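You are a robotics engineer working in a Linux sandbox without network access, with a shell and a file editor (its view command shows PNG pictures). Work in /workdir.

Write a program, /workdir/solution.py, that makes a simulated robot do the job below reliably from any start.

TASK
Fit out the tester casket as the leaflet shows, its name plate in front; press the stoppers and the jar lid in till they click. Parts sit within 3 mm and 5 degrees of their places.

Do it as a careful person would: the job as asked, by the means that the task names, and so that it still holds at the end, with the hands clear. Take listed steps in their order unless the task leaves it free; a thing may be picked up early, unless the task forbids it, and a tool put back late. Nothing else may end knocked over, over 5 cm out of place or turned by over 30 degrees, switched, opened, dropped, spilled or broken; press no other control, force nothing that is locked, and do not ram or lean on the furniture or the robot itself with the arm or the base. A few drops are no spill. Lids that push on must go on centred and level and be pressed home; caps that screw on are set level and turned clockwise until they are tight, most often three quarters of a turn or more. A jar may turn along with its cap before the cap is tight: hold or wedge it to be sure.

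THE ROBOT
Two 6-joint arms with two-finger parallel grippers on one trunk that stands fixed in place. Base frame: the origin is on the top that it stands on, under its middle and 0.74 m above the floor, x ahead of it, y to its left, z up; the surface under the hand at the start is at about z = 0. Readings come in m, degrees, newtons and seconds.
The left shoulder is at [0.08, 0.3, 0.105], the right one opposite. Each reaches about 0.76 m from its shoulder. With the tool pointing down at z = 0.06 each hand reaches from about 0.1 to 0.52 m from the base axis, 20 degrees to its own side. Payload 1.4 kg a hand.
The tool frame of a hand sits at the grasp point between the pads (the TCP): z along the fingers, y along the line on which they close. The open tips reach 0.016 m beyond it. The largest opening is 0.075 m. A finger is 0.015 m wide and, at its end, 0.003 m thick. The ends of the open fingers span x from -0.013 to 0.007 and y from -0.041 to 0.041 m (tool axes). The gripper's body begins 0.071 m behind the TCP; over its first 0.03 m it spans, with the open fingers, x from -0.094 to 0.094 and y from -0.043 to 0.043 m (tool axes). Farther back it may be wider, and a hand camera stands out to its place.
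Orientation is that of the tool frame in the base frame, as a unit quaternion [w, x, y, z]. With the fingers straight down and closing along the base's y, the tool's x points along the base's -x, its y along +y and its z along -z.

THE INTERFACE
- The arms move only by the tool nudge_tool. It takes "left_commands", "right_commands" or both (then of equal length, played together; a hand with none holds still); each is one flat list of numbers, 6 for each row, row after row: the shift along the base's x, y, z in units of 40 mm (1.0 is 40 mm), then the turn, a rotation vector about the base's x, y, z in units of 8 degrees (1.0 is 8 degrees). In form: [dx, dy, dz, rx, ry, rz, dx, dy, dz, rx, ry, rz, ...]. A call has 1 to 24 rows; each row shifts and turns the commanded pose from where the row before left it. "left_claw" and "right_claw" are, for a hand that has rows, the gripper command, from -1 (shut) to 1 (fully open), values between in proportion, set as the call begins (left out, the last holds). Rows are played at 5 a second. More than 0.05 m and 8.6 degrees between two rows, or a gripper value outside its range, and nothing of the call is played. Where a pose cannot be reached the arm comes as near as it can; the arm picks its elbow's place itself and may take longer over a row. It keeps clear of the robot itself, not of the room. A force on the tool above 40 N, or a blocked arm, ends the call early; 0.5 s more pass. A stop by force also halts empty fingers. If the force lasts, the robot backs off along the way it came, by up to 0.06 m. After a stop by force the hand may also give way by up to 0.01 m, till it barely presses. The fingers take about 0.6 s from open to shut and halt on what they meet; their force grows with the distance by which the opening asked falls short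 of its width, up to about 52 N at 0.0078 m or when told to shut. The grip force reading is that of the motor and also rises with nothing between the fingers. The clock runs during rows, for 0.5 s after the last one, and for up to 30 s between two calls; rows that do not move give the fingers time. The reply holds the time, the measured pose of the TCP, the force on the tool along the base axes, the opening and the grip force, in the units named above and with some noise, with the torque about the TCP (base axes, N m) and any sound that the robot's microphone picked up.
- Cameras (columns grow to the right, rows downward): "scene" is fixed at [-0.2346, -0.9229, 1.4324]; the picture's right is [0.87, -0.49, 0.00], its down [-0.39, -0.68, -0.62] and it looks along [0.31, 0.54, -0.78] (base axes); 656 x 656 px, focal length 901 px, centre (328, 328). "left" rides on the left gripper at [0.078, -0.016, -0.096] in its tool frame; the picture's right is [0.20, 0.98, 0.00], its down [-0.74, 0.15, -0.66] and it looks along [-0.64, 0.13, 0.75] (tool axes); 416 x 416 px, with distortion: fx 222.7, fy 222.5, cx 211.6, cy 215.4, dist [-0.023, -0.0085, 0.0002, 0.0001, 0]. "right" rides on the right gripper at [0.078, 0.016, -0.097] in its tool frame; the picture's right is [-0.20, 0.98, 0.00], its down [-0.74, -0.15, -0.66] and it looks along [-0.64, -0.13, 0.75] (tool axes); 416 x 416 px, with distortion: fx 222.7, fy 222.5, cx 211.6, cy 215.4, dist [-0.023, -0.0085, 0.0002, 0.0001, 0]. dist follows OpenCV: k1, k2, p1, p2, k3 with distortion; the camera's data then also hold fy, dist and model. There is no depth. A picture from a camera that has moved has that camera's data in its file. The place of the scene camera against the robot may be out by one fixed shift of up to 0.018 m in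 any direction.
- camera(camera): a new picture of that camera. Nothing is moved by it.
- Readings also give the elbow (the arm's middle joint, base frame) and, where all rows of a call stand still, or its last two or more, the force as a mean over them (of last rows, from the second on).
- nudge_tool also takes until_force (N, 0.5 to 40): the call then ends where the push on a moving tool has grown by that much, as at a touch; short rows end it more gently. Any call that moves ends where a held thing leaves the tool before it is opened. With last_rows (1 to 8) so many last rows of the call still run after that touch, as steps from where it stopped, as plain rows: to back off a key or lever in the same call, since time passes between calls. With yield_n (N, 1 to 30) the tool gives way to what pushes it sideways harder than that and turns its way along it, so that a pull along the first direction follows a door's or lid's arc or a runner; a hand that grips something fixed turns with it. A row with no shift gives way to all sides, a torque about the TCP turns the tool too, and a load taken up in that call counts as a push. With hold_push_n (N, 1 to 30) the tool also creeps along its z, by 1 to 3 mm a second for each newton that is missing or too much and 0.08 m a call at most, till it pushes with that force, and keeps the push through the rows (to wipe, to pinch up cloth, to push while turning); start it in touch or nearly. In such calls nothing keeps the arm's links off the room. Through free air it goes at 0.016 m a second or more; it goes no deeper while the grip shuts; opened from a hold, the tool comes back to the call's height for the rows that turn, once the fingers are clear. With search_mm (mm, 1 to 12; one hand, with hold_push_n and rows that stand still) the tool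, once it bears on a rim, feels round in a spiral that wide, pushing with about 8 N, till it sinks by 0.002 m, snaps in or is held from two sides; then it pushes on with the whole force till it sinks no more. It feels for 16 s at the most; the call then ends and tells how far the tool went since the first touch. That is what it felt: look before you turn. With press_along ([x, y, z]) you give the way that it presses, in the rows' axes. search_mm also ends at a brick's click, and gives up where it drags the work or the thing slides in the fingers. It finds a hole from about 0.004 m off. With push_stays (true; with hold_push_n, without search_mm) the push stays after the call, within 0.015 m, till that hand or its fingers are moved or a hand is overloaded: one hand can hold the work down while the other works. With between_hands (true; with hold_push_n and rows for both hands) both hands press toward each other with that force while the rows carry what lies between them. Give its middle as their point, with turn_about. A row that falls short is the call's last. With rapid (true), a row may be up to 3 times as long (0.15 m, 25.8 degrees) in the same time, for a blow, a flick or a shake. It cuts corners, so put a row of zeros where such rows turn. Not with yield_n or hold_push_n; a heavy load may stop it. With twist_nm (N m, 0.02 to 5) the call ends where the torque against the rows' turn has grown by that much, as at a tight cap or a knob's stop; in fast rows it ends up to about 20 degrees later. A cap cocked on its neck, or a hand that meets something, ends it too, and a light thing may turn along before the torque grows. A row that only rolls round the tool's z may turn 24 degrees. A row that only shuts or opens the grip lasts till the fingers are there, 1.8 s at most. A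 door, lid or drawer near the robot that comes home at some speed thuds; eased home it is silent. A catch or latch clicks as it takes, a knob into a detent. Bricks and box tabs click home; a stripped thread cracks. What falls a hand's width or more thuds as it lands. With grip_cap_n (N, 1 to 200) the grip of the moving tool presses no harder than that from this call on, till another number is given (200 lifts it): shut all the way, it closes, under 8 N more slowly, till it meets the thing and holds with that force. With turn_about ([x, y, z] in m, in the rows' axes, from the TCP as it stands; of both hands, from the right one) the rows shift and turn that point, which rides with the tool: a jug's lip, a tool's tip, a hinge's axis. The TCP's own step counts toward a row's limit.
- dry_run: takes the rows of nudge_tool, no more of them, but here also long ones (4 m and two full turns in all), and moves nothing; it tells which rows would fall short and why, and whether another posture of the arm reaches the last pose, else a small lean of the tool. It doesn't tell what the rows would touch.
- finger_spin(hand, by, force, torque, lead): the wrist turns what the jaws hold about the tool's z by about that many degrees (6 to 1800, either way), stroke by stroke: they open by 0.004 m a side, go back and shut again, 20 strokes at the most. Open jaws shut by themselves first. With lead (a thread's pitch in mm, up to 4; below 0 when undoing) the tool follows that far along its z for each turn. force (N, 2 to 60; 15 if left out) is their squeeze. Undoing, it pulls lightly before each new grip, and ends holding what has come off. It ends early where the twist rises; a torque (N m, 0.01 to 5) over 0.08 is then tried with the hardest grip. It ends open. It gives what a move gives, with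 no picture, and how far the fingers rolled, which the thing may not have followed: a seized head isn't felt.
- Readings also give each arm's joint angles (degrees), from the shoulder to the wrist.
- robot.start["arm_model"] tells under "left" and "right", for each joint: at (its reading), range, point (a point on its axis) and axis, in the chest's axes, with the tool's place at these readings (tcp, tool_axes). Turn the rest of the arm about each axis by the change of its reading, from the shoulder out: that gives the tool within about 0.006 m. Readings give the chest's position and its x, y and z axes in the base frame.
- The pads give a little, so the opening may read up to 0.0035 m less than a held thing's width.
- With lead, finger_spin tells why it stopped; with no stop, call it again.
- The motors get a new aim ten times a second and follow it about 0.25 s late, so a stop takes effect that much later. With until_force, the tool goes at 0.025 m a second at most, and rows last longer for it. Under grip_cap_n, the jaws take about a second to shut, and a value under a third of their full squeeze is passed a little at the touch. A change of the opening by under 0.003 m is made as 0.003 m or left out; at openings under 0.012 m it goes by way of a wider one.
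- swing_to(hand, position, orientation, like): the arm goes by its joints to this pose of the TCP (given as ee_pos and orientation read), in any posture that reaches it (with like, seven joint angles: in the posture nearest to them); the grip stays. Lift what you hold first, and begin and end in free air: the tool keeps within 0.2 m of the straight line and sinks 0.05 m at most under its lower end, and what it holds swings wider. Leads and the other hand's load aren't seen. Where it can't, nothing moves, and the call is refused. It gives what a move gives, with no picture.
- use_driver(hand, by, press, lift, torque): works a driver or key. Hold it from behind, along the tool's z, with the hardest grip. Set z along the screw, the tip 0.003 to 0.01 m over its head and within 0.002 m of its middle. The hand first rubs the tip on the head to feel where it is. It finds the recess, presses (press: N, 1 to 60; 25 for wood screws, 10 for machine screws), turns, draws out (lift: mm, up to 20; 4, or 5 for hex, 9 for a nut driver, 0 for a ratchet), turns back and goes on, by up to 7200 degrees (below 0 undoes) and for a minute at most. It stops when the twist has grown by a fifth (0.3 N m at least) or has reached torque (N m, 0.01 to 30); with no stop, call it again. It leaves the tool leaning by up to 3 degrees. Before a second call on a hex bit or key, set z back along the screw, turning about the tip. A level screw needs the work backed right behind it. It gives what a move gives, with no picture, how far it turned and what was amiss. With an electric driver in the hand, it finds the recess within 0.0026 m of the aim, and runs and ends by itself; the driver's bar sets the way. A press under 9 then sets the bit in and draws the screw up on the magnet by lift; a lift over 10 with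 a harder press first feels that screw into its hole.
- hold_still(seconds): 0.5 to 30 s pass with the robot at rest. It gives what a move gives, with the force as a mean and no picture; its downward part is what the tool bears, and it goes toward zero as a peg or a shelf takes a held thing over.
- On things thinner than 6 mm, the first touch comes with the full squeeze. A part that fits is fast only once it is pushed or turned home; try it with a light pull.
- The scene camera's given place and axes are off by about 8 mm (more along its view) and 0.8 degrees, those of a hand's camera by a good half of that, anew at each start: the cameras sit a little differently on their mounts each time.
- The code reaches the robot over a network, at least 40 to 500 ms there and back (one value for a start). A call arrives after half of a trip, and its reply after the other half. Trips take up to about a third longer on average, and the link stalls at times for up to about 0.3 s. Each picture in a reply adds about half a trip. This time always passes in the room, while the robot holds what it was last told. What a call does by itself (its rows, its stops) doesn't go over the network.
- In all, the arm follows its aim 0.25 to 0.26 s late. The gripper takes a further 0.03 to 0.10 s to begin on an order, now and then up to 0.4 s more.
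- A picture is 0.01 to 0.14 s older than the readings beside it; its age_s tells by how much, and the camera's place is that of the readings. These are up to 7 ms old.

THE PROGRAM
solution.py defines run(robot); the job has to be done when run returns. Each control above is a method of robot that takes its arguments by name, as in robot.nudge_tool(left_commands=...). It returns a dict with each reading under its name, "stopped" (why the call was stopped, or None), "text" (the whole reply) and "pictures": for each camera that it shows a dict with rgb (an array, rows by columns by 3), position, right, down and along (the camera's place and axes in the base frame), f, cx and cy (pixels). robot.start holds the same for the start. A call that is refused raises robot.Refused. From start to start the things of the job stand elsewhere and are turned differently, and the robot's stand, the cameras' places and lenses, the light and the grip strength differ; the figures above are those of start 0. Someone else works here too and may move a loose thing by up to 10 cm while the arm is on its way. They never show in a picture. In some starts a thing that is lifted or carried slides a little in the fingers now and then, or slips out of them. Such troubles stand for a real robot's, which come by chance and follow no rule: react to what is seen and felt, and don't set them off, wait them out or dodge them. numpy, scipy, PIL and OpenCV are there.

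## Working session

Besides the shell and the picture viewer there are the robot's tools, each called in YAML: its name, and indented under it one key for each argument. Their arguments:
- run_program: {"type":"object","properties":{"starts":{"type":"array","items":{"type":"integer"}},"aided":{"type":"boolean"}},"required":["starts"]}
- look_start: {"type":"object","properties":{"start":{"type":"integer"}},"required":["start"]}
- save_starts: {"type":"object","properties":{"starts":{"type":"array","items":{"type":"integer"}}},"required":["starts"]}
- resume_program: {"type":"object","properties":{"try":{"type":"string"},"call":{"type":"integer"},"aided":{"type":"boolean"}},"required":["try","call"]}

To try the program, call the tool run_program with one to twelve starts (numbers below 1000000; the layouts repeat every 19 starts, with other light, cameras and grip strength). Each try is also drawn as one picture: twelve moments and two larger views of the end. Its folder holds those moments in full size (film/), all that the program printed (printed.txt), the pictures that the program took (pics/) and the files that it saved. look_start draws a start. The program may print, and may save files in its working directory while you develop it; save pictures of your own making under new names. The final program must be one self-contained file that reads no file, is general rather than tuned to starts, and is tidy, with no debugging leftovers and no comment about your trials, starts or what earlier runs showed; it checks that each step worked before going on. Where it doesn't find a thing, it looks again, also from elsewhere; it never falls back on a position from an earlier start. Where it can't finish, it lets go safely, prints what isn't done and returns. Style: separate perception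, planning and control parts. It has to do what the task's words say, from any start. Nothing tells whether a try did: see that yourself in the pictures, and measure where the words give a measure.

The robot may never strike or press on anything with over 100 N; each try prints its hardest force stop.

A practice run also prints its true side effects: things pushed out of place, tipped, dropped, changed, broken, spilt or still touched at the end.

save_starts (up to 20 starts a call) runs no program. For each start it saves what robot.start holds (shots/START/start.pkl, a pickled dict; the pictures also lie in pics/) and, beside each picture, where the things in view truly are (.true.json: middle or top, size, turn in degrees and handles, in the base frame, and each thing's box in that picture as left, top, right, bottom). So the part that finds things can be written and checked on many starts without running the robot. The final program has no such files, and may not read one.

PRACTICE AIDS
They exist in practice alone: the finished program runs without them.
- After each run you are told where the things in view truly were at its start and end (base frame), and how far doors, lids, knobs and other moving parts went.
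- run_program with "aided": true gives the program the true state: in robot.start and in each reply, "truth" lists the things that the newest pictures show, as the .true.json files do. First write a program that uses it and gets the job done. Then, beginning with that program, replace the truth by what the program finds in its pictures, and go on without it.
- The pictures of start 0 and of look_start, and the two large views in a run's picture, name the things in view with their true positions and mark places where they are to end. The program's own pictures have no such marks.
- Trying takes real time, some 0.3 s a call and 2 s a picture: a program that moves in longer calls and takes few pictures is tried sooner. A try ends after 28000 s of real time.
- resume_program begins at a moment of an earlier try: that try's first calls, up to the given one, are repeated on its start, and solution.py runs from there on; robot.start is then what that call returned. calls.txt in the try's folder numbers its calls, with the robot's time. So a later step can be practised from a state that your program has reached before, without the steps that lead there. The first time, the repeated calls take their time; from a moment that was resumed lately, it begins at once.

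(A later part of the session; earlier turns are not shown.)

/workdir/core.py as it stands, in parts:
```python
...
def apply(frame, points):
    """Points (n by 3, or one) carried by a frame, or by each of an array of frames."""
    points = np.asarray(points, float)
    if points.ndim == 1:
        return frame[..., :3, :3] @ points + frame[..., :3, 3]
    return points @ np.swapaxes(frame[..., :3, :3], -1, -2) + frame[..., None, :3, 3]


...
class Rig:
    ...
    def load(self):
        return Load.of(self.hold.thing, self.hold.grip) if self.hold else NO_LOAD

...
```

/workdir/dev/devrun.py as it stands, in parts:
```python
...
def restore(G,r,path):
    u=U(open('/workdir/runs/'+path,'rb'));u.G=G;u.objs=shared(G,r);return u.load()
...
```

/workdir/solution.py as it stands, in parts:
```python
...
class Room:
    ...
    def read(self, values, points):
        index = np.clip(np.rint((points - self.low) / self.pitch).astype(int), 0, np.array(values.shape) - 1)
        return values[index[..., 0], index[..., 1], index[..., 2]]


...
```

```bash
cd /workdir && cat src/e_bench.py src/f_lost.py src/m_arm.py
```

```text
# ======================================================================================
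# Perception: measuring a thing whose place is roughly known
# ======================================================================================


def lying(radius, height):
    return at(0, 0, radius) @ turn("y", -90) @ at(0, 0, -height / 2)


UPRIGHT = np.eye(4)
IN_DIVIDER_RACK, IN_STOPPER_RACK = at(0, 0, 7), at(0, 0, 9)
LYING_STOPPER, LYING_DECANTER = lying(9, 36), lying(17.5, 50)

# Ranges of hue, saturation and value, in a picture that is balanced on the table's colour.
TABLE_COLOUR = np.array([1.08, 1.05, 0.87])
PAINTS = {
    "red": ((-14, 11), (0.5, 2), (0.35, 9)), "green": ((100, 175), (0.2, 2), (0.2, 9)),
    "blue": ((200, 246), (0.25, 2), (0.2, 9)), "purple": ((250, 305), (0.18, 2), (0.2, 9)),
    "yellow": ((37, 62), (0.58, 2), (0.45, 9)), "white": ((-180, 400), (-1, 0.125), (0.62, 9)),
    "gold": ((35, 64), (0.5, 2), (0.4, 9)), "copper": ((14, 33), (0.48, 2), (0.35, 9)),
    "dark": ((-180, 400), (-1, 2), (-1, 0.47)), "rosewood": ((-25, 21), (0.25, 0.75), (0.1, 1.3)),
    "wood": ((22, 42), (0.33, 0.7), (0.25, 9)), "pale": ((33, 46), (0.3, 0.58), (0.6, 9)),
}
COLOURS = ("red", "green", "blue", "purple", "yellow", "white")


def rings(*circles):
    """Points round circles that are given as (radius, z) in mm."""
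    return np.array([(radius * np.cos(angle), radius * np.sin(angle), z)
                     for radius, z in circles for angle in np.arange(45, 405, 45) * DEG]).reshape(-1, 3) * MM


def lattice(xs, ys, zs):
    return np.array(list(itertools.product(xs, ys, zs)), float) * MM


# Points just inside a part that show its paint (None is the colour in its name).
MARKS = {
    LONG_DIVIDER: [("pale", lattice(range(-78, 79, 12), [0], [29.5]))],
    SHORT_DIVIDER: [("pale", lattice(range(-39, 40, 6), [0], [29.5]))],
    DECANTER: [(None, np.vstack([lattice((-14, 0, 14), (-14, 0, 14), (4, 23, 42)), rings((7, 53), (7.5, 61))]))],
    JAR: [("dark", rings((5, 54), (11, 54)))],
    FUNNEL: [("copper", np.vstack([rings((15, 2), (9, 13), (3, 25)), lattice([0], [0], range(30, 55, 3))]))],
    LID: [("white", rings((15, 8.5), (9, 10), (3.5, 22)))],
    STOPPER: [("gold", rings((6.5, 13.5), (6.5, 23), (2.5, 31))), ("white", rings((2.5, 3)))],
}


def flattened(frame):
    return on_table(frame[0, 3], frame[1, 3], heading(frame[:3, 0]))


@dataclass(eq=False)
class Thing:
    """Something on the table. Its stance is its pose against its spot on the table's plane."""

    name: str
    shape: Shape
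    pose: np.ndarray = None  # None while it has not been found
    stance: np.ndarray = field(default_factory=lambda: UPRIGHT)
    place: np.ndarray = None  # its pose against the casket, once it is in there
    fallen: bool = False  # whether it came to rest by itself, so that its stance is known but roughly

    @property
    def spot(self):
        return flattened(self.pose @ invert(self.stance))

    @property
    def middle(self):
        return apply(self.pose, self.shape.middle)


def in_front(view, thing, others):
    """Those of the others that may stand between the camera and the thing."""
    way, result = thing.middle - view.eye, []
    for other in others:
        share = np.clip((other.middle - view.eye) @ way / (way @ way), 0, 1)
        miss = np.linalg.norm(other.middle - view.eye - share * way)
        if other is not thing and miss < other.shape.radius + thing.shape.radius:
            result.append(other)
    return result


def unhidden(view, points, others):
    """Which of the points lie in the clear part of the picture, with none of the others before them."""
    seen = view.lookup(view.clear, view.project(points))
    for other in others:
        local = invert(other.pose)
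        seen[seen] = ~crossed(other.shape.blocks, apply(local, view.eye), apply(local, points[seen]), -0.5 * MM)
    return seen


def model_of(view, thing, others):
    """A function from the thing's pose to its edge points that can be seen in the view."""
    others = in_front(view, thing, others)

    def model(pose):
        edges = thing.shape.edges(apply(invert(pose), view.eye))
        return edges[unhidden(view, apply(pose, edges[:, :3]), others)]

    return model


def painted(view, paint):
    """How well each pixel has the paint; what the light has burnt out counts as white."""
    balanced = (view.smooth / view.table_colour * TABLE_COLOUR).astype(np.float32)
    balanced[view.smooth.min(2) > 232] = 2.0
    hue, saturation, value = cv2.split(cv2.cvtColor(balanced, cv2.COLOR_RGB2HSV))
    match = np.ones_like(hue)
    for level, (low, high), soft in zip((wrap(hue - 145) + 145, saturation, value), PAINTS[paint], (4, 0.05, 0.1)):
        match *= np.clip(0.5 + np.minimum(level - low, high - level) / soft, 0, 1)
    return match


def marks_of(thing):
    return [(paint or thing.name.split()[0], points) for paint, points in MARKS.get(thing.shape, ())]


def tint_of(view, thing, others):
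    """A function from poses near the thing's own to the share of its visible marks that show their paint."""
    marks = [(painted(view, paint), points[unhidden(view, apply(thing.pose, points), in_front(view, thing, others))])
             for paint, points in marks_of(thing)]

    def tint(poses):
        total = sum(view.lookup(paint, view.project(apply(poses, points))).sum(-1) for paint, points in marks)
        return (total + 0.5) / (sum(len(points) for _, points in marks) + 1)

    return tint


def measure(view, thing, others, slack=3.0, twist=3.0):
    """Fit a thing at rest that may be some mm (slack) and degrees (twist) from where it is believed.

    A decanter's round neck fits however it is turned, so with 5 degrees of doubt or more all its turns are tried.
    """
    lean = 1.5 if thing.fallen else 0.3
    doubt = carried(spread(slack, slack, 0.8, lean, lean, twist), invert(thing.stance))
    yaws = (0, 22.5, 45, -22.5) if thing.shape is DECANTER and thing.stance is UPRIGHT and twist >= 5 else (0,)
    model, tint = model_of(view, thing, others), tint_of(view, thing, others)
    fits = [locate(view, model, thing.spot @ turn("z", yaw) @ thing.stance, doubt, tint) for yaw in yaws]
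    return max(fits, key=lambda fit: fit.merit + 0.04 * (fit is fits[0]))


def measure_held(view, thing, others, pinch):
    """Fit a thing that is pinched at that frame of its own; a round neck lets it turn between the pads."""
    doubt = carried(spread(1.5, 0.5, 0.7, 0.4, 0.4, 0.7), pinch) + spread(0, 0, 0, 0, 0, 3 * (thing.shape is DECANTER))
    return locate(view, model_of(view, thing, others), thing.pose, doubt, tint_of(view, thing, others))
# ======================================================================================
# Perception: finding a part that has fallen, and may lie anyhow on anything
# ======================================================================================


def depth_map(view, others):
    """For each pixel, how far its ray runs free of the table and the others; 0 where the picture is not clear."""
    rays = unit(view.rays(np.mgrid[1:416:3, 1:416:3].T.reshape(-1, 2)))
    depth = view.eye[2] / np.maximum(-rays[:, 2], 1e-3)
    for other in others:
        way, local = other.middle - view.eye, invert(other.pose)
        near = np.flatnonzero(np.linalg.norm(np.cross(rays, way), axis=1) < other.shape.radius)
        enter, leave = passages(other.shape.blocks, apply(local, view.eye), rays[near] @ local[:3, :3].T, -1.5 * MM)
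        depth[near] = np.minimum(depth[near], np.where((enter < leave) & (enter > 0), enter, np.inf).min(1))
    return np.kron(depth.reshape(139, 139), np.ones((3, 3)))[:416, :416] * view.clear


class Room:
    """A box of cells: how much of each paint the views show there, and how far each is from all that is known."""

    def __init__(self, views, depths, paints, middle, half, pitch):
        self.low, self.pitch = np.maximum(middle - half, [-1, -1, -2 * pitch]), pitch
        axes = [np.arange(low, high, pitch) for low, high in zip(self.low, middle + half)]
        self.cells = np.stack(np.meshgrid(*axes, indexing="ij"), -1)
        totals, count = dict.fromkeys(paints, 0.0), 0.7
        for view, depth in zip(views, depths):
            pixels = view.project(self.cells)
            seen = view.lookup(depth, pixels) > np.linalg.norm(self.cells - view.eye, axis=-1)
            totals = {paint: total + seen * view.lookup(painted(view, paint), pixels) for paint, total in totals.items()}
            count = count + seen
        self.shares = {paint: (total + 0.1) / count for paint, total in totals.items()}

    def gaps(self, others):
        cells = self.cells.reshape(-1, 3)
        gaps = cells[:, 2].copy()
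        for other in others:
            near = np.flatnonzero(np.linalg.norm(cells - other.middle, axis=1) < other.shape.radius + 0.02)
            gaps[near] = np.minimum(gaps[near], other.shape.distance(apply(invert(other.pose), cells[near])))
        return gaps.reshape(self.cells.shape[:3])

    def read(self, values, points):
        index = np.clip(np.rint((points - self.low) / self.pitch).astype(int), 0, np.array(values.shape) - 1)
        return values[index[..., 0], index[..., 1], index[..., 2]]


def hull_of(shape):
    """Points on which a shape may rest."""
    return np.vstack([rings(*shape.profile / MM), shape.lines[::12, :3]])


def attitudes(room, thing, others, middle, count):
    """Poses near the middle that put the thing's marks on their paint, with none round it, and let it rest on something."""
    shape, random, gaps = thing.shape, np.random.default_rng(0), room.gaps(others)
    marks, hull = marks_of(thing), hull_of(shape)
    halo = shape.middle + random.uniform(-1, 1, (3000, 3)) * (shape.radius + 6 * MM)
    halo = halo[np.abs(shape.distance(halo) - 5.5 * MM) < 1.5 * MM][:50]

    def scores(poses):
        inside = sum(room.read(room.shares[paint], apply(poses, points)).sum(-1) for paint, points in marks)
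        around = room.read(room.shares[marks[0][0]], apply(poses, halo)).mean(-1)
        loose = np.maximum(np.abs(room.read(gaps, apply(poses, hull)).min(-1)) - 2 * MM, 0)
        return inside / sum(len(points) for _, points in marks) - 0.6 * around - 30 * loose

    poses = from_twist(np.c_[random.normal(middle, 0.3 * shape.radius, (12000, 3)), Rotation.random(12000, random).as_rotvec()])
    poses = poses[np.argsort(-scores(poses @ shift(-shape.middle)))[:60]]
    for scatter in (1.0, 0.7, 0.5, 0.3, 0.2):
        steps = scatter * random.normal(size=(len(poses) * 60, 6)) * np.repeat([3 * MM, 12 * DEG], 3)
        steps[::60] = 0
        trials = poses[:, None] @ from_twist(steps).reshape(len(poses), 60, 4, 4)
        poses = trials[np.arange(len(poses)), scores(trials @ shift(-shape.middle)).argmax(1)]
    poses, chosen = poses @ shift(-shape.middle), []
    for pose in poses[np.argsort(-scores(poses))]:
        if len(chosen) < count and all(pose[:3, 2] @ other[:3, 2] < 0.95 for other in chosen):
            chosen.append(pose)
    return chosen


def fit_in_all(views, thing, others):
    """Lay the thing on the edges of several views at once, in any attitude; gives how well they bear it out."""
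    views, centre = best_views(views, thing, others, 5), shift(thing.shape.middle)
    if len(views) < 2:
        return 0.0
    view_error = carried(spread(0.7, 0.7, 0.7, 1, 1, 1), centre)
    for size in (2.5, 1.5, 0.8):
        doubt = carried(spread(*[size] * 3, *[2.5 * size] * 3), centre)
        fits = [locate(view, model_of(view, thing, others), thing.pose, doubt, tint_of(view, thing, others), 600, 2)
                for view in views]
        weights = [np.linalg.solve(np.eye(6) + fit.information @ view_error, fit.information) * fit.merit**4 for fit in fits]
        pulls = [weight @ to_twist(invert(thing.pose) @ fit.pose) for weight, fit in zip(weights, fits)]
        thing.pose = thing.pose @ from_twist(np.linalg.solve(sum(weights) + 0.1 * np.linalg.inv(doubt), sum(pulls)))
    lowest = apply(thing.pose, hull_of(thing.shape))[:, 2].min()
    thing.pose = upwards(-lowest * (lowest < 3 * MM)) @ thing.pose
    if overlaps(thing, others, 0.2):
        return 0.0
    return np.mean(sorted(fit.merit * (0.5 + 0.5 * fit.tint) * np.exp(-fit.surprise**2 / 30) for fit in fits)[len(fits) // 3:])


def fallen_guesses(views, thing, others, middle, reach):
    """Where and how the thing may lie within reach of the middle, the likeliest first."""
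    depths, paints = [depth_map(view, others) for view in views], [paint for paint, _ in marks_of(thing)]
    room = Room(views, depths, paints[:1], np.r_[middle, 0.05], np.array([reach, reach, 0.05]), 5 * MM)
    density = ndimage.gaussian_filter(room.shares[paints[0]] ** 2 * (room.gaps(others) > 3 * MM), 1.3)
    peaks = np.argwhere((density == ndimage.maximum_filter(density, 7)) & (density > 0.05))
    found = []
    for peak in sorted(map(tuple, peaks), key=lambda peak: -density[peak])[:5]:
        near = Room(views, depths, paints, room.cells[peak], thing.shape.radius + 0.02, 2 * MM)
        tried = [Thing(thing.name, thing.shape, pose) for pose in attitudes(near, thing, others, room.cells[peak], 4)]
        found.append(max([(fit_in_all(views, guess, others), guess) for guess in tried], key=lambda entry: entry[0]))
        note("fallen", thing.name, density[peak], found[-1][1].middle, found[-1][1].pose[:3, 2], found[-1][0])  # DEV
    return sorted(found, key=lambda entry: -entry[0])
# ======================================================================================
# Control: one arm
# ======================================================================================


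def read_tool(reply, side):
    tool = shift(reply[f"{side}_ee_pos"])
    tool[:3, :3] = Rotation.from_quat(np.roll(reply[f"{side}_orientation"], -1)).as_matrix()
    return tool


class Arm:
    """Plays paths of the true tool as rows, leading each joint by what friction and load hold it back."""

    LAG = np.array([0.28, 0.65, 0.62, 0.45, 0.45, 0.42])
    STIFFNESS = np.array([80, 80, 80, 10, 10, 10]) * DEG  # N m a degree
    WIDEST = 0.075

    def __init__(self, robot, side, calibration, reply):
        self.robot, self.side, self.calibration, self.reply = robot, side, calibration, reply
        self.linkage = calibration.linkages[side]
        self.angles = self.linkage.inverse(read_tool(reply, side))
        self.aim = self.commanded = self.angles
        self.play, self.asked_opening = np.zeros(6), self.WIDEST
        self.force, self.force_point = 0.0, np.zeros(3)  # the upward force that the tool is to bear, and where
        self.sounds = []
        self.table_colour = None

    def reading(self, name):
        return np.asarray(self.reply[f"{self.side}_{name}"], float)

    def _torques(self, angles):
        return self.linkage.torques(angles, self.force * UP, apply(self.linkage.forward(angles), self.force_point))

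    @property
    def posture(self):
        return Posture(self.side, self.angles, self.play, self._torques(self.angles))

    @property
    def tool(self):
        return self.calibration.tool(self.posture)

    @property
    def opening(self):
        return float(self.reading("grip_width"))

    def clicked(self, since):
        return any(word in sound for sound in self.sounds[since:] for word in ("snap", "click"))

    def _moved_to(self, angles):
        self.play = np.clip(self.play + (angles - self.angles) / 0.2, -1, 1)
        self.angles = angles

    def _take(self, reply):
        self.reply = reply
        self.sounds.append(reply.get("heard") or "")
        self._moved_to(self.linkage.inverse(read_tool(reply, self.side)))

    def _rows(self, commands):
        poses = self.linkage.forward(np.vstack([self.commanded, commands]))
        turns = Rotation.from_matrix(poses[1:, :3, :3] @ np.swapaxes(poses[:-1, :3, :3], 1, 2)).as_rotvec()
        return np.c_[np.diff(poses[:, :3, 3], axis=0) / 0.04, turns / (8 * DEG)]

    def send(self, aims, rest=2, **options):
        """Command joint angles row by row, with rows of rest after them."""
        commands = np.clip(aims - self._torques(aims) / self.STIFFNESS, self.linkage.LOW + 0.5, self.linkage.HIGH - 0.5)
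        commands[:, 2] = np.maximum(commands[:, 2], self.linkage.CRANK + 6)
        lengths = np.linalg.norm(self._rows(commands).reshape(-1, 2, 3), axis=-1) / [1.1, 1.0]
        starts = np.vstack([self.commanded, commands])
        rows = np.vstack([np.linspace(start, end, int(length) + 2)[1:]
                          for start, end, length in zip(starts, commands, lengths.max(1))] + [commands[-1]] * rest)
        for first in range(0, len(rows), 24):
            part = rows[first:first + 24]
            reply = self.robot.nudge_tool(**{f"{self.side}_commands": self._rows(part).ravel().tolist()}, **options)
            fault = reply["stopped"] or next((f"{key}: {reply[key]}" for key in reply if "out of reach" in key), None)
            for aim in () if fault else part - commands[-1] + aims[-1]:
                self._moved_to(np.clip(self.angles, aim - self.LAG, aim + self.LAG))
            self._take(reply)
            self.aim, self.commanded = aims[-1], part[-1]
            if fault:
                self.aim = self.commanded = self.angles
                self.pin()
                raise Trouble(f"the {self.side} arm was stopped ({fault})")

    def pin(self):
        """Give the commanded pose outright; after a stop, or many steps, the robot's own is no longer the same."""
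        tool = self.linkage.forward(self.commanded)
        with contextlib.suppress(self.robot.Refused):
            self._take(self.robot.swing_to(hand=self.side, position=tool[:3, 3].tolist(),
                                           orientation=np.roll(Rotation.from_matrix(tool[:3, :3]).as_quat(), 1).tolist(),
                                           like=self.reading("joint angles").tolist()))

    def _led(self, path):
        """Aims that draw the joints along a path of joint angles."""
        lead, aims = np.clip(self.aim - self.angles, -self.LAG, self.LAG), []
        for step, angles in zip(np.diff(np.vstack([self.angles, path]), axis=0), path):
            lead = np.clip(lead + 5 * step, -self.LAG, self.LAG)
            aims.append(angles + lead)
        return np.array(aims)

    def swing(self, corners, pace=1.0):
        """Go straight by the joints from corner to corner."""
        path = [self.angles]
        for corner in corners:
            poses = self.linkage.forward(np.linspace(path[-1], corner, 11))
            steps = to_twist(invert(poses[:-1]) @ poses[1:]).reshape(-1, 2, 3)
            count = int(10 * (np.linalg.norm(steps, axis=-1) / [0.034, 6.5 * DEG]).max() / pace) + 1
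            path += list(np.linspace(path[-1], corner, count + 1)[1:]) + [corner]
        self.send(self._led(np.array(path[1:])), rest=1)

    def follow(self, tools):
        """Go through true poses of the tool, one a row."""
        plain = self.calibration.angles(self.side, tools)
        if self.linkage.margin(plain).min() < -4:
            raise Trouble(f"the {self.side} arm cannot reach there")
        plays, play = [], self.play
        for step in np.diff(np.vstack([self.angles, plain]), axis=0):
            play = np.clip(play + step / 0.4, -1, 1)
            plays.append(play)
        self.send(self._led(self.calibration.angles(self.side, tools, np.array(plays), self._torques(plain))))

    def glide(self, tool, stride=0.008):
        """Go along the straight line."""
        step = to_twist(invert(self.tool) @ tool)
        count = int(max(np.linalg.norm(step[:3]) / stride, np.linalg.norm(step[3:]) / (4 * DEG))) + 1
        self.follow(between(self.tool, tool, count))

    def settle(self, tool, point=np.zeros(3), tolerance=0.8 * MM):
        """Glide to a pose in free air, and again while a point (in the tool's frame) stays off its place."""
        for _ in range(4):
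            self.glide(tool)
            if np.linalg.norm(apply(self.tool, point) - apply(tool, point)) < tolerance:
                break

    def relax(self):
        """Stop pushing on anything."""
        self.force = 0.0
        self.send(self.angles[None], rest=1)

    def grip(self, opening):
        if abs(opening - self.asked_opening) > MM:
            self.asked_opening = opening
            self.send(self.aim[None], rest=1, **{f"{self.side}_claw": 2 * opening / self.WIDEST - 1})

    def look(self):
        view = View(self.robot.camera(camera=self.side)["pictures"][self.side])
        self._moved_to(self.linkage.inverse(view.pose @ invert(self.calibration.mounts[self.side])))
        view.posture, view.table_colour = self.posture, self.table_colour
        view.pose = self.calibration.camera(view.posture)
        view.cover_hand(self.tool, self.opening)
        return view
```

```bash
cd /workdir && python3 build.py final && grep -c "" solution.py && grep -n "note\|DEV" solution.py | head; python3 -c "import ast;ast.parse(open('solution.py').read())" && cat src/a_base.py | head -40; cat dev/devrun.py; cat dev/sm.py; cat dev/fl.py; cat dev/drops.py
```

```text
2506
2399:        """Take note if the step's part clicks home meanwhile."""
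"""Fit out the tester casket as its leaflet shows, name plate towards the robot.

The file has four parts:
  geometry    frames, the arm's kinematics and the sizes of the parts
  perception  pictures, edge models, the calibration of the arms, finding the parts
  planning    clearances, grasps, places and paths
  control     moving the arms, and the steps of the job
Lengths are in metres and angles in degrees, but for twists, which hold radians.
"""
import contextlib
import copy
import itertools
from dataclasses import dataclass, field

import cv2
import numpy as np
from scipy import ndimage
from scipy.sparse.csgraph import dijkstra
from scipy.spatial.transform import Rotation

# ======================================================================================
# Geometry
# ======================================================================================

MM = 0.001
DEG = np.pi / 180
UP = np.array([0.0, 0.0, 1.0])
SIDES = {"left": 1, "right": -1}
ARM_BASES = {side: np.array([0.06, 0.3 * sign, 0.105]) for side, sign in SIDES.items()}


def note(*items):  # DEV
    pass  # DEV


def unit(v):
    return v / (np.linalg.norm(v, axis=-1, keepdims=True) + 1e-12)


def wrap(angle, period=360.0):
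import numpy as np,time,traceback,pickle,sys,types,io,rec
def fmt(x):
    if isinstance(x,(float,np.floating)): return '%.2f'%x
    if isinstance(x,(np.ndarray,list)):
        x=np.asarray(x,float);return '['+' '.join(('%.3f' if np.abs(x).max()<.8 and x.size<4 else '%.1f')%v for v in x.ravel())+']'
    return str(x)
class P(pickle.Pickler):
    def persistent_id(s,o): return s.ids.get(id(o))
class U(pickle.Unpickler):
    def persistent_load(s,k): return s.objs[k]
    def find_class(s,m,n): return s.G[n] if n in s.G and isinstance(s.G[n],type) else super().find_class(m,n)
def shared(G,r):
    d={k:v for k,v in G.items() if type(v).__name__=='Shape' or (isinstance(v,np.ndarray) and v.shape==(4,4))};d['robot']=r
    d.update({k:v for k,v in G.items() if isinstance(v,type) and v.__module__==G['__name__']})
    return d
def dump(G,r,job,name):
    with open(name,'wb') as f:
        p=P(f);p.ids={id(v):k for k,v in shared(G,r).items()};p.dump((job,r.n))
def restore(G,r,path):
    u=U(open('/workdir/runs/'+path,'rb'));u.G=G;u.objs=shared(G,r);return u.load()
def wrap(G,args):
    real=G['run']
    def run(robot):
        r=rec.Rec(robot);log=open('log.txt','w');t0=time.process_time();last=[]
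        def note(*a):
            if a[0]=='STEP':
                dump(G,r,a[-1],'state%04d.pkl'%r.n);a=a[:-1]
            s='%d %s'%(r.n,' '.join(map(fmt,a)))
            if a[0]=='STEP': s+=' (t %.0f cpu %.0f)'%(r.time,time.process_time()-t0)
            if a[0] in('grip','in','measure','FOUND') and r.truth and r.start.get('truth'):
                nm=a[1].split(' in ')[0];m=[t for t in r.truth if t['name'].endswith(nm)]
                if len(m)==1 or nm=='stopper': s+=' |T '+';'.join('%s %d %d'%(fmt(t['centre']),t['yaw'],t['tilt']) for t in m if len(m)==1 or t['centre'][2]>.03)
            log.write(s+'\n');log.flush()
            if a[0] in('LOST','TROUBLE','FOUND','DROP'): last.append(s)
        G['note']=note
        if 'drop' in args:
            import drops;drops.install(G,r,note)
        try:
            if args and args[0].endswith('.pkl'):
                job,r.n=restore(G,r,args[0]);exec(open('/workdir/dev/resume.py').read(),G,dict(job=job,args=args[1:],r=r))
            else: real(r)
        except Exception as e:
            log.write(traceback.format_exc());print('EXC',r.n,repr(e)[:300],[f.name+':%d'%f.lineno for f in traceback.extract_tb(e.__traceback__)][2:])
        for s in last[:3]: print(s[:110])
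        print('calls',r.n,'t %.0f cpu %.0f'%(r.time,time.process_time()-t0));log.close()
    return run
"""sm.py NNN : one short summary per start of a run"""
import sys,glob,re
for d in sorted(sum([glob.glob(f'/workdir/runs/{a}_start*') for a in sys.argv[1:]],[])):
    try: L=open(d+'/log.txt').read().splitlines()
    except Exception: continue
    steps=[l for l in L if ' STEP ' in l];bad=[re.sub(r'TROUBLE ','',l)[:70] for l in L if 'TROUBLE' in l or 'LOST' in l]
    c=lambda s:sum(s in l for l in L)
    print(d.split('/')[-1],'steps',len(steps),'snap',sum(l.endswith('snap') for l in L),'early',sum(l.endswith('snap') and ' sound ' in l for l in L),'enter',c(' entered '),'stops',c(' set down '),'slot',c(' slot '),steps[-1].split('(')[-1],'|','; '.join(bad)[:600])
"""helpers: load(run, a, b) -> (job state before call a, views between the calls) with the current core"""
import sys,os,glob,time;sys.path[:0]=['/workdir','/workdir/dev']
import numpy as np,rec,devrun,core as C
from show import grid,crop
np.set_printoptions(precision=2,suppress=True,linewidth=200)
C.note=lambda *a:print(' '.join(map(devrun.fmt,a)))
import functools
Replay=functools.lru_cache(1)(rec.Replay)
def load(run,a,b,state=None):
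    r=Replay(run);st=sorted(p for p in glob.glob(f'/workdir/runs/{run}/state*.pkl') if int(p[-8:-4])<=(state or a))[-1]
    job,_=devrun.restore(vars(C),r,st.split('/runs/')[1]);views=[];truth=None
    for i in range(1,b+1):
        n,kw,rep=r.log[i];truth=rep.get('truth') or truth
        if n=='camera' and i>=a:
            r.n=i-1;arm=job.rig.arms[kw['camera']];arm.force=0;v=arm.look();v.n=i;views.append(v)
        elif i>=a-8 and n!='camera':
            for arm in job.rig.arms.values(): arm._take(rep)
    return job,views,truth
def draw(views,thing,others,n=4,size=220):
    return [crop(v,[(v.project(C.apply(thing.pose,C.model_of(v,thing,others)(thing.pose)[:,:3])),(0,255,0))],size,str(v.n)) for v in C.best_views(views,thing,others,n)]
"""practice only: open the hand part way through some carries, to test the recovery"""
import numpy as np
def install(G,r,note):
    rng=np.random.default_rng(int(abs(r.start['left_ee_pos'][0])*1e5+abs(r.start['right_ee_pos'][2])*1e6));carry=G['Hands'].carry
    left={'decanter':2,'stopper':1,'funnel':1,'lid':1}
    def dropping(self,pose):
        rig=self.rig;kind=rig.hold.thing.name.split()[-1]
        if left.get(kind) and rng.random()<{'decanter':.4,'stopper':.2}.get(kind,.6):
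            left[kind]-=1;goal=rig.reach.angles(pose@rig.hold.grip)
            way=np.vstack([rig.arm.angles,rig.reach.route(rig.arm.angles,goal,rig.arm.opening,rig.obstacles(),rig.load)])
            s=rng.uniform(.15,.9)*(len(way)-1);k=int(s);rig.arm.swing(np.vstack([way[1:k+1],way[k]+(s-k)*(way[k+1]-way[k])]),pace=.6)
            note('DROP',rig.hold.thing.name,rig.held_pose[:3,3]);rig.arm.grip(rig.hold.move.opening);rig.arm.grip(0)
            raise G['Trouble']('test drop')
        return carry(self,pose)
    G['Hands'].carry=dropping
```

run_program:
  starts: [25,33]

```text
start 25: the program ran to its end; ended at 2263 s after 1123 calls; force stops 0; side effects: none; picture: runs/024_start25/film.png
truly, at the start (base frame, m): tester casket middle [0.378, -0.096, 0.021], turned -80.0 degrees; long divider middle [0.473, -0.359, 0.022], turned -85.0 degrees; short divider middle [0.421, -0.311, 0.022], turned -85.0 degrees; short divider middle [0.43, -0.415, 0.022], turned -85.0 degrees; short divider middle [0.378, -0.368, 0.022], turned -85.0 degrees; red decanter middle [0.124, -0.072, 0.032], turned -159.0 degrees; green decanter middle [0.184, -0.133, 0.032], turned -103.0 degrees; blue decanter middle [0.406, 0.206, 0.032], turned -22.0 degrees; purple decanter middle [0.369, 0.114, 0.032], turned 161.0 degrees; yellow decanter middle [0.284, 0.076, 0.032], turned 154.0 degrees; white decanter middle [0.396, 0.271, 0.032], turned -74.0 degrees; oudh jar middle [0.487, 0.199, 0.028], turned 86.0 degrees; copper funnel middle [0.591, 0.166, 0.028], turned -37.0 degrees; decanter stopper middle [0.258, -0.126, 0.009], turned -122.0 degrees; decanter stopper middle [0.18, -0.051, 0.009], turned -53.0 degrees; decanter stopper middle [0.345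, -0.567, 0.009], turned -176.0 degrees
truly, at the end (base frame, m): tester casket middle [0.205, 0.018, 0.021], turned -90.0 degrees; long divider middle [0.205, 0.018, 0.025], turned -90.0 degrees; short divider middle [0.205, 0.061, 0.025], turned 0.0 degrees; short divider middle [0.205, -0.023, 0.025], turned 0.0 degrees; short divider middle [0.205, 0.018, 0.025], turned 0.0 degrees; red decanter middle [0.225, 0.082, 0.042], turned 90.0 degrees; green decanter middle [0.225, 0.041, 0.042], turned -90.0 degrees; blue decanter middle [0.225, -0.002, 0.042], turned -90.0 degrees; purple decanter middle [0.183, 0.082, 0.042], turned -180.0 degrees; yellow decanter middle [0.185, 0.04, 0.042], turned -179.0 degrees; white decanter middle [0.184, -0.002, 0.042], turned -3.0 degrees; oudh jar middle [0.225, -0.043, 0.038], turned 56.0 degrees; copper funnel middle [0.183, -0.043, 0.038], turned -139.0 degrees; decanter stopper middle [0.185, 0.04, 0.079], turned 47.0 degrees; decanter stopper middle [0.225, 0.082, 0.079], turned -31.0 degrees; decanter stopper middle [0.183, 0.082, 0.079], turned 15.0 degrees

start 33: the program ran to its end; ended at 2226 s after 1147 calls; force stops 0; side effects: none; picture: runs/024_start33/film.png
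truly, at the start (base frame, m): tester casket middle [0.3, 0.1, 0.021], turned -90.0 degrees; long divider middle [0.426, -0.184, 0.022], turned -88.0 degrees; short divider middle [0.376, -0.134, 0.022], turned -88.0 degrees; short divider middle [0.38, -0.238, 0.022], turned -88.0 degrees; short divider middle [0.33, -0.187, 0.022], turned -88.0 degrees; red decanter middle [0.239, 0.237, 0.032], turned -42.0 degrees; green decanter middle [0.493, 0.524, 0.032], turned -112.0 degrees; blue decanter middle [0.318, 0.549, 0.032], turned 119.0 degrees; yellow decanter middle [0.236, 0.359, 0.032], turned -147.0 degrees; white decanter middle [0.123, 0.151, 0.032], turned 113.0 degrees; oudh jar middle [0.421, 0.149, 0.028], turned -142.0 degrees; copper funnel middle [0.158, 0.394, 0.028], turned -127.0 degrees; decanter stopper middle [0.183, -0.151, 0.009], turned 160.0 degrees; decanter stopper middle [0.136, -0.004, 0.009], turned 92.0 degrees; decanter stopper middle [0.24, -0.355, 0.009], turned 113.0 degrees; decanter stopper middle [0.48, -0.163, 0.009], turned 123.0 degrees
truly, at the end (base frame, m): tester casket middle [0.216, 0.05, 0.021], turned -90.0 degrees; long divider middle [0.216, 0.05, 0.025], turned -90.0 degrees; short divider middle [0.217, 0.092, 0.025], turned 180.0 degrees; short divider middle [0.216, 0.05, 0.025], turned 180.0 degrees; short divider middle [0.216, 0.008, 0.025], turned 180.0 degrees; red decanter middle [0.236, 0.114, 0.042], turned -90.0 degrees; green decanter middle [0.236, 0.07, 0.042], turned 89.0 degrees; blue decanter middle [0.237, 0.028, 0.042], turned 89.0 degrees; purple decanter middle [0.195, 0.114, 0.042], turned -90.0 degrees; yellow decanter middle [0.196, 0.069, 0.042], turned 90.0 degrees; white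 decanter middle [0.194, 0.029, 0.042], turned 0.0 degrees; oudh jar middle [0.238, -0.013, 0.038], turned -18.0 degrees; copper funnel middle [0.195, -0.013, 0.038], turned -37.0 degrees; decanter stopper middle [0.194, 0.029, 0.079], turned -79.0 degrees; decanter stopper middle [0.237, 0.028, 0.079], turned -91.0 degrees; decanter stopper middle [0.236, 0.114, 0.079], turned 31.0 degrees
```

View /workdir/runs/024_start25/film.png

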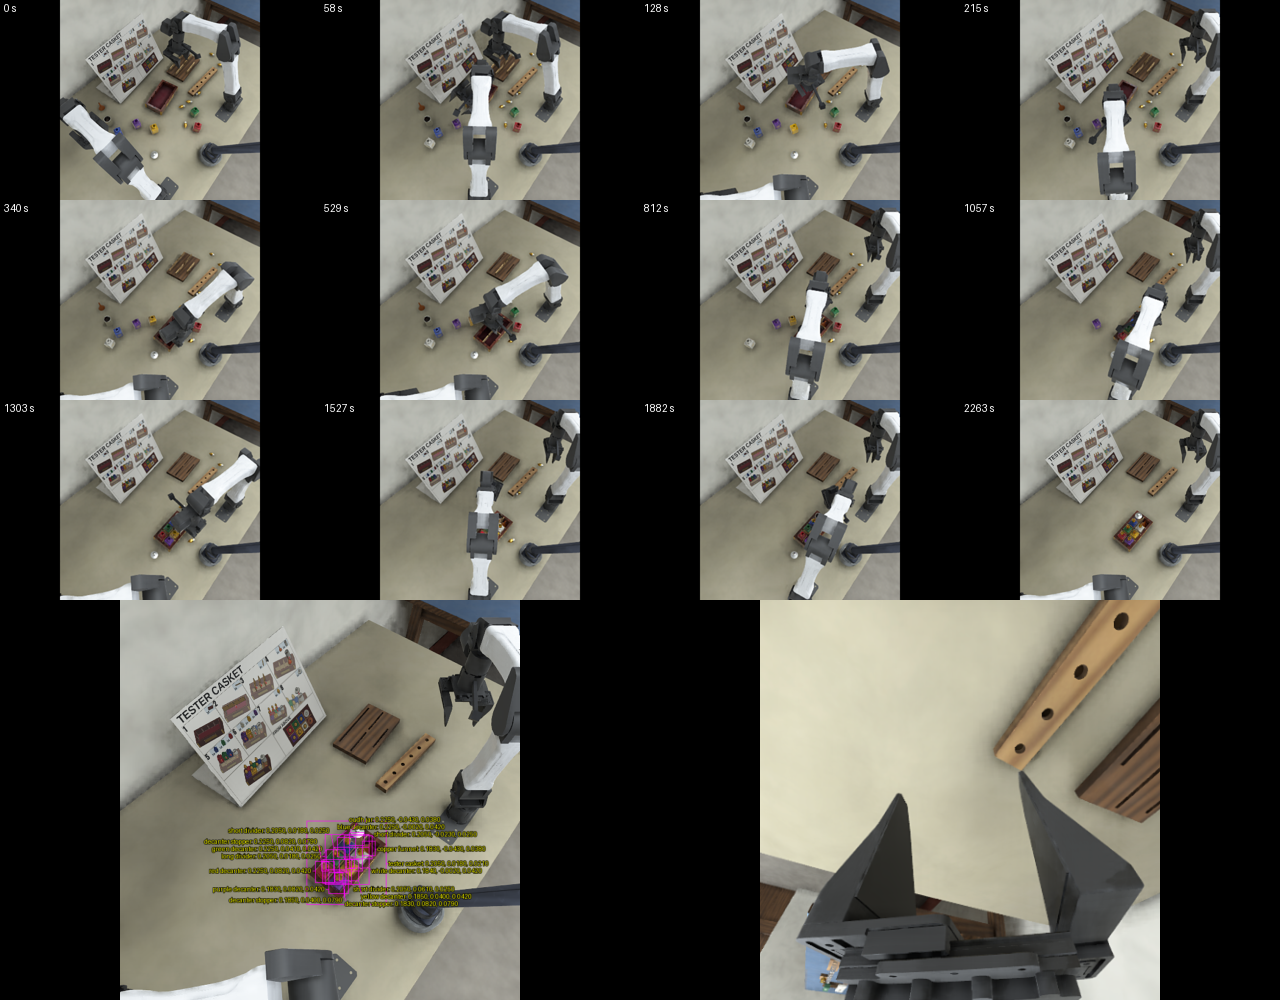

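```bash
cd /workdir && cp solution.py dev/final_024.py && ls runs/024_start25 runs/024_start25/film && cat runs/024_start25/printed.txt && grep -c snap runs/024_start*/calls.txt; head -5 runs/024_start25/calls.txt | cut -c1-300
```

```text
runs/024_start25:
calls.txt
film
film.png
pics
printed.txt
solution.py

runs/024_start25/film:
00_0s.png
01_58s.png
02_128s.png
03_215s.png
04_340s.png
05_529s.png
06_812s.png
07_1057s.png
08_1303s.png
09_1527s.png
10_1882s.png
11_2263s.png
runs/024_start25/calls.txt:0
runs/024_start33/calls.txt:0
1 1.2 s hold_still
2 1.5 s camera
3 2.0 s camera
4 5.4 s nudge_tool
5 5.7 s camera
```

```bash
cd /workdir && ls shots | tr '\n' ' '; ls shots/1 shots/1/pics; ls runs | tr '\n' ' '; grep -n "LEAFLET" src/*.py | head; cat src/f_find.py
```

```text
0 1 10 11 12 13 14 15 16 17 18 2 3 4 5 6 7 8 9 shots/1:
pics
start.pkl

shots/1/pics:
000_left.json
000_left.png
000_left.true.json
000_right.json
000_right.png
000_right.true.json
000_scene.json
000_scene.png
000_scene.true.json
002_start1 003_start14 004_start14 005_start1 005_start7 006_start1 007_start7 008_start7 009_start7 010_start7 011_start8 012_start8 013_start8 014_start8 015_start2 016_start15 016_start2 016_start28 016_start31 016_start4 017_start8 018_start8 019_start8 020_start0 020_start1 020_start2 020_start3 020_start4 020_start5 021_start6 021_start7 022_start10 022_start11 022_start12 022_start13 022_start9 023_start14 023_start15 023_start16 023_start17 023_start18 024_start25 024_start33 src/b_shapes.py:142:LEAFLET = Shape([block(80 - 0.29 * low, 215, low, high, x=80 + 0.29 * low)
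src/b_shapes.py:153:BEFORE_LEAFLET = Shape([block(200, 420, 0, 400, x=650)])
src/f_find.py:21:    LEAFLET: [Sign(UPRIGHT, [("white", block(25, 212, 5, 5, x=25))], np.arange(-20, 21, 2), 2)],
src/f_find.py:173:        self.casket, self.leaflet = Thing("casket", CASKET), Thing("leaflet", LEAFLET)
src/h_grasp.py:123:        rooms += [(OVER_TABLE, UPRIGHT)] * wary + [(BEFORE_LEAFLET, UPRIGHT)] * (self.bench.leaflet.pose is None)
# ======================================================================================
# Perception: finding the things
# ======================================================================================

GRID = 3 * MM
TABLE_GRID = np.stack(np.meshgrid(np.arange(-0.07, 0.72, GRID), np.arange(-0.63, 0.63, GRID), indexing="ij"), -1)


@dataclass
class Sign:
    """How a thing shows from above: flat patches of paint (None is the colour in its name)."""

    stance: np.ndarray
    patches: list
    yaws: np.ndarray = (0,)  # the turns of the patches to try
    twist: float = 1.0  # how far its true turn may be from theirs


SIGNS = {
    CASKET: [Sign(UPRIGHT, [("rosewood", block(93, 51, 30, 30))], np.arange(0, 180, 5), 4)],
    LEAFLET: [Sign(UPRIGHT, [("white", block(25, 212, 5, 5, x=25))], np.arange(-20, 21, 2), 2)],
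    DIVIDER_RACK: [Sign(UPRIGHT, [("wood", block(104, 60, 18, 18))], np.arange(0, 180, 4), 3)],
    STOPPER_RACK: [Sign(UPRIGHT, [("wood", block(126, 19, 18, 18))], np.arange(0, 180, 3), 2)],
    DECANTER: [Sign(UPRIGHT, [(None, drum(17, 30, 30))], twist=8),
               Sign(LYING_DECANTER, [(None, block(22, 17, 30, 30, x=2.5)), (None, block(8, 8, 24, 24, x=-30))],
                    np.arange(0, 360, 10), 8)],
    JAR: [Sign(UPRIGHT, [("dark", drum(14, 54, 54))])],
    FUNNEL: [Sign(UPRIGHT, [("copper", drum(15, 6, 6))])],
    LID: [Sign(UPRIGHT, [("white", drum(16, 10, 10))])],
    STOPPER: [Sign(LYING_STOPPER, [("gold", block(10, 7, 10, 10, x=-3, rounding=5)),
                                   ("white", block(4, 4, 10, 10, x=12))], np.arange(0, 360, 15), 10)],
}


def table_colour(views):
    points = np.c_[TABLE_GRID[40:190:3, 15:-15:3].reshape(-1, 2), np.zeros(50 * 130)]
    colours = np.vstack([view.lookup(view.smooth, view.project(points[unhidden(view, points, ())])) for view in views])
    greys = colours.mean(1, keepdims=True) + 1
    return np.median(colours / greys, 0) * np.median(greys)


def paint_share(views, points, paint, others):
    """The share of the paint where the views show the points, and in how many views that is."""
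    seen = [view.lookup(painted(view, paint), view.project(points[unhidden(view, points, others)])) for view in views]
    count = sum(map(len, seen))
    return sum(map(np.sum, seen)) / max(count, 1), count / len(points)


def paint_map(views, paint, level, others):
    """For each cell of the table's grid at a level, the share of the views in which it has the paint."""
    points = np.c_[TABLE_GRID.reshape(-1, 2), np.full(TABLE_GRID.size // 2, level)]
    total, weights = np.zeros(len(points)), np.full(len(points), 1e-3)
    for view in views:
        free = view.clear.copy()
        for other in others:
            free &= ~view.outline(apply(other.pose, other.shape.corners), 1)
        cells = np.flatnonzero(unit(points - view.eye) @ view.pose[:3, 2] > 0.6)
        pixels = view.project(points[cells])
        weight = view.lookup(free, pixels) * unit(view.eye - points[cells])[:, 2] ** 3
        total[cells] += weight * view.lookup(painted(view, paint), pixels)
        weights[cells] += weight
    return (total / (weights + 0.03)).reshape(TABLE_GRID.shape[:2]).astype(np.float32)


def likely_spots(views, thing, sign, others, count):
    """The spots where the sign's patches fit best, with none of their paint round them."""
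    scores = np.zeros((len(sign.yaws),) + TABLE_GRID.shape[:2], np.float32)
    for paint, patch in sign.patches:
        shares = paint_map(views, paint or thing.name.split()[0], patch[2], others)
        reach = int((np.linalg.norm(np.abs(patch[:2]) + patch[3:5]) + 0.016) / GRID)
        cells = np.stack(np.mgrid[-reach:reach + 1, -reach:reach + 1, :1], -1)[:, :, 0] * GRID + patch[2] * UP
        for score, yaw in zip(scores, sign.yaws):
            away = Shape([patch]).distance(apply(turn("z", -yaw), cells))
            inside, around = away < 1e-6, (away > 5 * MM) & (away < 14 * MM)
            score += cv2.filter2D(shares, -1, inside / inside.sum() - around / around.sum()) / len(sign.patches)
    best = scores.max(0)
    peaks = np.argwhere((best == ndimage.maximum_filter(best, 9)) & (best > 0.1))
    peaks = sorted(map(tuple, peaks), key=lambda peak: -best[peak])[:count]
    return [(best[peak], on_table(*TABLE_GRID[peak], sign.yaws[scores[:, peak[0], peak[1]].argmax()])) for peak in peaks]


def best_views(views, thing, others, count):
    """The views that show most of the thing, from near and from above."""

    def worth(view):
        shown = unhidden(view, apply(thing.pose, thing.shape.skin), in_front(view, thing, others)).mean()
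        return shown**2 * np.sqrt(abs(unit(view.eye - thing.middle)[2])) / np.linalg.norm(view.eye - thing.middle)

    ranked = sorted(((worth(view), index) for index, view in enumerate(views)), reverse=True)
    return [views[index] for value, index in ranked[:count] if value > max(0.3 * ranked[0][0], 0.1)]


def confirm(views, thing, others, twist):
    """Fit the thing in the views that show most of it; gives the share of its edges that they bear out."""
    supports, slack = [], 6.0
    for view in best_views(views, thing, others, 3):
        fit = measure(view, thing, others, slack, twist)
        supports.append(fit.merit)
        if supports[-1] > 0.5 and slack > 2.5:
            thing.pose, slack, twist = flattened(fit.pose @ invert(thing.stance)) @ thing.stance, 2.5, min(twist, 4)
    return (max(supports) + np.mean(supports)) / 2 if supports else 0.0


def overlaps(thing, others, fringe=0.1):
    """Whether more than a fringe of the thing lies inside the others; a rack's slots do not count."""
    points = apply(thing.pose, 0.8 * thing.shape.skin + 0.2 * thing.shape.middle)
    points = points[points[:, 2] > 21 * MM] if thing.stance is IN_STOPPER_RACK or thing.stance is IN_DIVIDER_RACK else points
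    return np.any([other.shape.distance(apply(invert(other.pose), points)) < -0.5 * MM for other in others], 0).mean() > fringe


def guesses(views, thing, others, count, hints):
    """Poses worth a closer look: score by colour, pose, stance, and doubt about the turn."""
    for sign in SIGNS.get(thing.shape, ()):
        for score, spot in likely_spots(views, thing, sign, others, count):
            yield score, spot @ sign.stance, sign.stance, sign.twist
    for spot, stance, paint in hints:
        share, _ = paint_share(views, apply(spot @ stance, thing.shape.middle[None] + 7 * MM * UP), paint, others)
        yield share, spot @ stance, stance, 2.0


def find(views, missing, others, hints=()):
    """Look for things that are all alike, and give the best places found to as many of them as there are."""
    found = []
    for score, pose, stance, twist in guesses(views, missing[0], others, 2 * len(missing) + 2, hints):
        guess = Thing(missing[0].name, missing[0].shape, pose, stance)
        support = confirm(views, guess, others, twist) if score > 0.25 else 0.0
        note("find", guess.name, guess.spot[:2, 3], heading(guess.spot[:3, 0]), score, support) if score > 0.4 else 0  # DEV
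        if support > 0.55 and score + 1.5 * support > 1.42:
            found.append((score + 1.5 * support, guess))
    missing, others = list(missing), list(others)
    for _, guess in sorted(found, key=lambda entry: -entry[0]):
        if missing and not overlaps(guess, others):
            thing = missing.pop(0)
            thing.pose, thing.stance, thing.fallen = guess.pose, guess.stance, False
        others.append(guess)


def free_fit(view, model, expected, covariance):
    """Search by the covariance, then let go of it, so that the fit says what the picture alone says."""
    start = locate(view, model, expected, covariance, samples=4800, keep=8).pose
    return refine(view, model, start, spread(8, 8, 8, 4, 4, 4))


def spot_casket(view, others):
    """The casket's pose from one view whose own pose may be some degrees out, or None."""
    for score, spot in likely_spots([view], Thing("", CASKET), SIGNS[CASKET][0], others, 3):
        fit = free_fit(view, model_of(view, Thing("", CASKET, spot), others), spot, spread(8, 8, 7, 2.2, 2.2, 5))
        note("spot", spot[:2, 3], score, fit.support, fit.count)  # DEV
        if fit.support > 0.7 and fit.count > 120 and abs(fit.pose[2, 3]) < 0.03:
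            return fit.pose
    return None


def plate_evidence(views, casket, others):
    """Above 0 if the name plate is on the casket's -y side, as its frame has it; below 0 if on the other."""
    evidence = 0.0
    for side in (1, -1):
        points = apply(casket.pose, [(x * MM, -side * 51.5 * MM, z * MM) for x in range(-36, 37, 4) for z in (12, 20, 28)])
        facing = [view for view in views if unit(view.eye - points.mean(0)) @ casket.pose[:3, 1] * side < -0.25]
        share, count = paint_share(facing, points, "gold", [other for other in others if other is not casket])
        note("plate", side, share, count)  # DEV
        evidence += side * (min(share, 0.4) - 0.2) / 0.2 * min(count, 1.0)
    return evidence


class Bench:
    """All that is known of the things on the table."""

    RACK_SLOTS = {LONG_DIVIDER: [at(0, 48, 0)], SHORT_DIVIDER: [at(-52, 0, 0), at(52, 0, 0), at(0, -48, 0)]}
    RACK_HOLES = [at(x, 0, 0) for x in range(-105, 106, 42)]

    def __init__(self):
        self.casket, self.leaflet = Thing("casket", CASKET), Thing("leaflet", LEAFLET)
        self.divider_rack, self.stopper_rack = Thing("divider rack", DIVIDER_RACK), Thing("stopper rack", STOPPER_RACK)
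        self.fixtures = [self.leaflet, self.divider_rack, self.stopper_rack]
        self.parts = ([Thing("long divider", LONG_DIVIDER)] + [Thing("short divider", SHORT_DIVIDER) for _ in range(3)]
                      + [Thing(f"{colour} decanter", DECANTER) for colour in COLOURS]
                      + [Thing("jar", JAR), Thing("funnel", FUNNEL), Thing("lid", LID)]
                      + [Thing("stopper", STOPPER) for _ in range(6)])
        self.stands = [Thing("pole", POLE, np.eye(4))] + [Thing("arm's foot", ARM_FOOT, on_table(*base[:2]))
                                                          for base in ARM_BASES.values()]

    @property
    def things(self):
        return [self.casket] + self.fixtures + self.parts

    @property
    def known(self):
        return [thing for thing in self.things if thing.pose is not None]

    def besides(self, thing):
        return [other for other in self.known if other is not thing]

    @property
    def missing(self):
        return [thing for thing in self.things if thing.pose is None]

    def loose(self, name=None):
        return [part for part in self.parts if part.place is None and name in (None, part.name)]

    def fitted(self, name):
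        return next((part for part in self.parts if part.place is not None and part.name == name), None)

    def move_casket(self, pose):
        """Put the casket and all that is in it at the pose; None if it is lost."""
        self.casket.pose = pose
        for part in self.parts:
            if part.place is not None:
                part.pose = None if pose is None else pose @ part.place

    def find(self, views, wanted):
        """Look in the views for those of the wanted things that have no place."""
        for name, alike in itertools.groupby([thing for thing in wanted if thing.pose is None], lambda thing: thing.name):
            alike = list(alike)
            find(views, alike, self.known + self.stands, self._hints(alike[0].shape))
            if alike[0] is self.divider_rack and self.divider_rack.pose is not None:
                self._turn_rack(views)

    def _hints(self, shape):
        if shape is STOPPER and self.stopper_rack.pose is not None:
            return [(self.stopper_rack.pose @ hole, IN_STOPPER_RACK, "gold") for hole in self.RACK_HOLES]
        if shape in self.RACK_SLOTS and self.divider_rack.pose is not None:
            return [(self.divider_rack.pose @ slot, IN_DIVIDER_RACK, "pale") for slot in self.RACK_SLOTS[shape]]
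        return ()

    def _turn_rack(self, views):
        """The rack alone looks the same both ways round; the long divider tells which way it stands."""

        def support(pose):
            guess = Thing("", LONG_DIVIDER, pose @ self.RACK_SLOTS[LONG_DIVIDER][0] @ IN_DIVIDER_RACK, IN_DIVIDER_RACK)
            return confirm(views, guess, self.known, 1.0)

        note("rack", [support(self.divider_rack.pose @ turn("z", yaw)) for yaw in (0, 180)])  # DEV
        self.divider_rack.pose = max((self.divider_rack.pose @ turn("z", yaw) for yaw in (0, 180)), key=support)
```

```bash
cd /workdir && mkdir -p v && cat > dev/leaf.py <<'EOF'
import sys,glob,pickle;sys.path[:0]=['/workdir','/workdir/dev']
import numpy as np,cv2,devrun,core as C
class R: pass
tiles=[]
for L in range(19):
    run=sorted(glob.glob(f'/workdir/runs/0[12]*_start{L}/state*.pkl'))
    run=[p for p in run if int(p.split('/')[-2][:3])>=19][0]
    job,_=devrun.restore(vars(C),R(),run.split('/runs/')[1])
    P=job.bench.leaflet.pose
    s=pickle.load(open(f'/workdir/shots/{L}/start.pkl','rb'))['pictures']['scene']
    u,v=np.meshgrid(np.linspace(-.05,-.235,260),np.linspace(.125,-.01,190))
    pts=C.apply(P,np.stack([v*.5,u,v*.866],-1).reshape(-1,3))
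    d=pts-np.array(s['position']);z=d@np.array(s['along'])
    x=s['cx']+s['f']*(d@np.array(s['right']))/z;y=s['cy']+s['f']*(d@np.array(s['down']))/z
    t=cv2.remap(np.array(s['rgb'],np.uint8),x.reshape(190,260).astype('f4'),y.reshape(190,260).astype('f4'),cv2.INTER_CUBIC)
    t=np.clip(t*(230/np.percentile(t,90)),0,255).astype(np.uint8)
    cv2.putText(t,str(L),(2,16),0,.6,(255,0,0),2);tiles.append(t)
tiles.append(tiles[0]*0)
cv2.imwrite('v/a.png',np.vstack([np.hstack(tiles[i:i+5]) for i in range(0,20,5)])[...,::-1])
EOF
rm -f v/a.png; python3 dev/leaf.py
```

```text
Traceback (most recent call last):
  File "/workdir/dev/leaf.py", line 12, in <module>
    pts=C.apply(P,np.stack([v*.5,u,v*.866],-1).reshape(-1,3))
  File "/workdir/core.py", line 92, in apply
    return points @ np.swapaxes(frame[..., :3, :3], -1, -2) + frame[..., None, :3, 3]
                                ~~~~~^^^^^^^^^^^^^
TypeError: 'NoneType' object is not subscriptable
```

View /workdir/v/a.png

```text
The path /workdir/v/a.png does not exist. Please provide a valid path.
```

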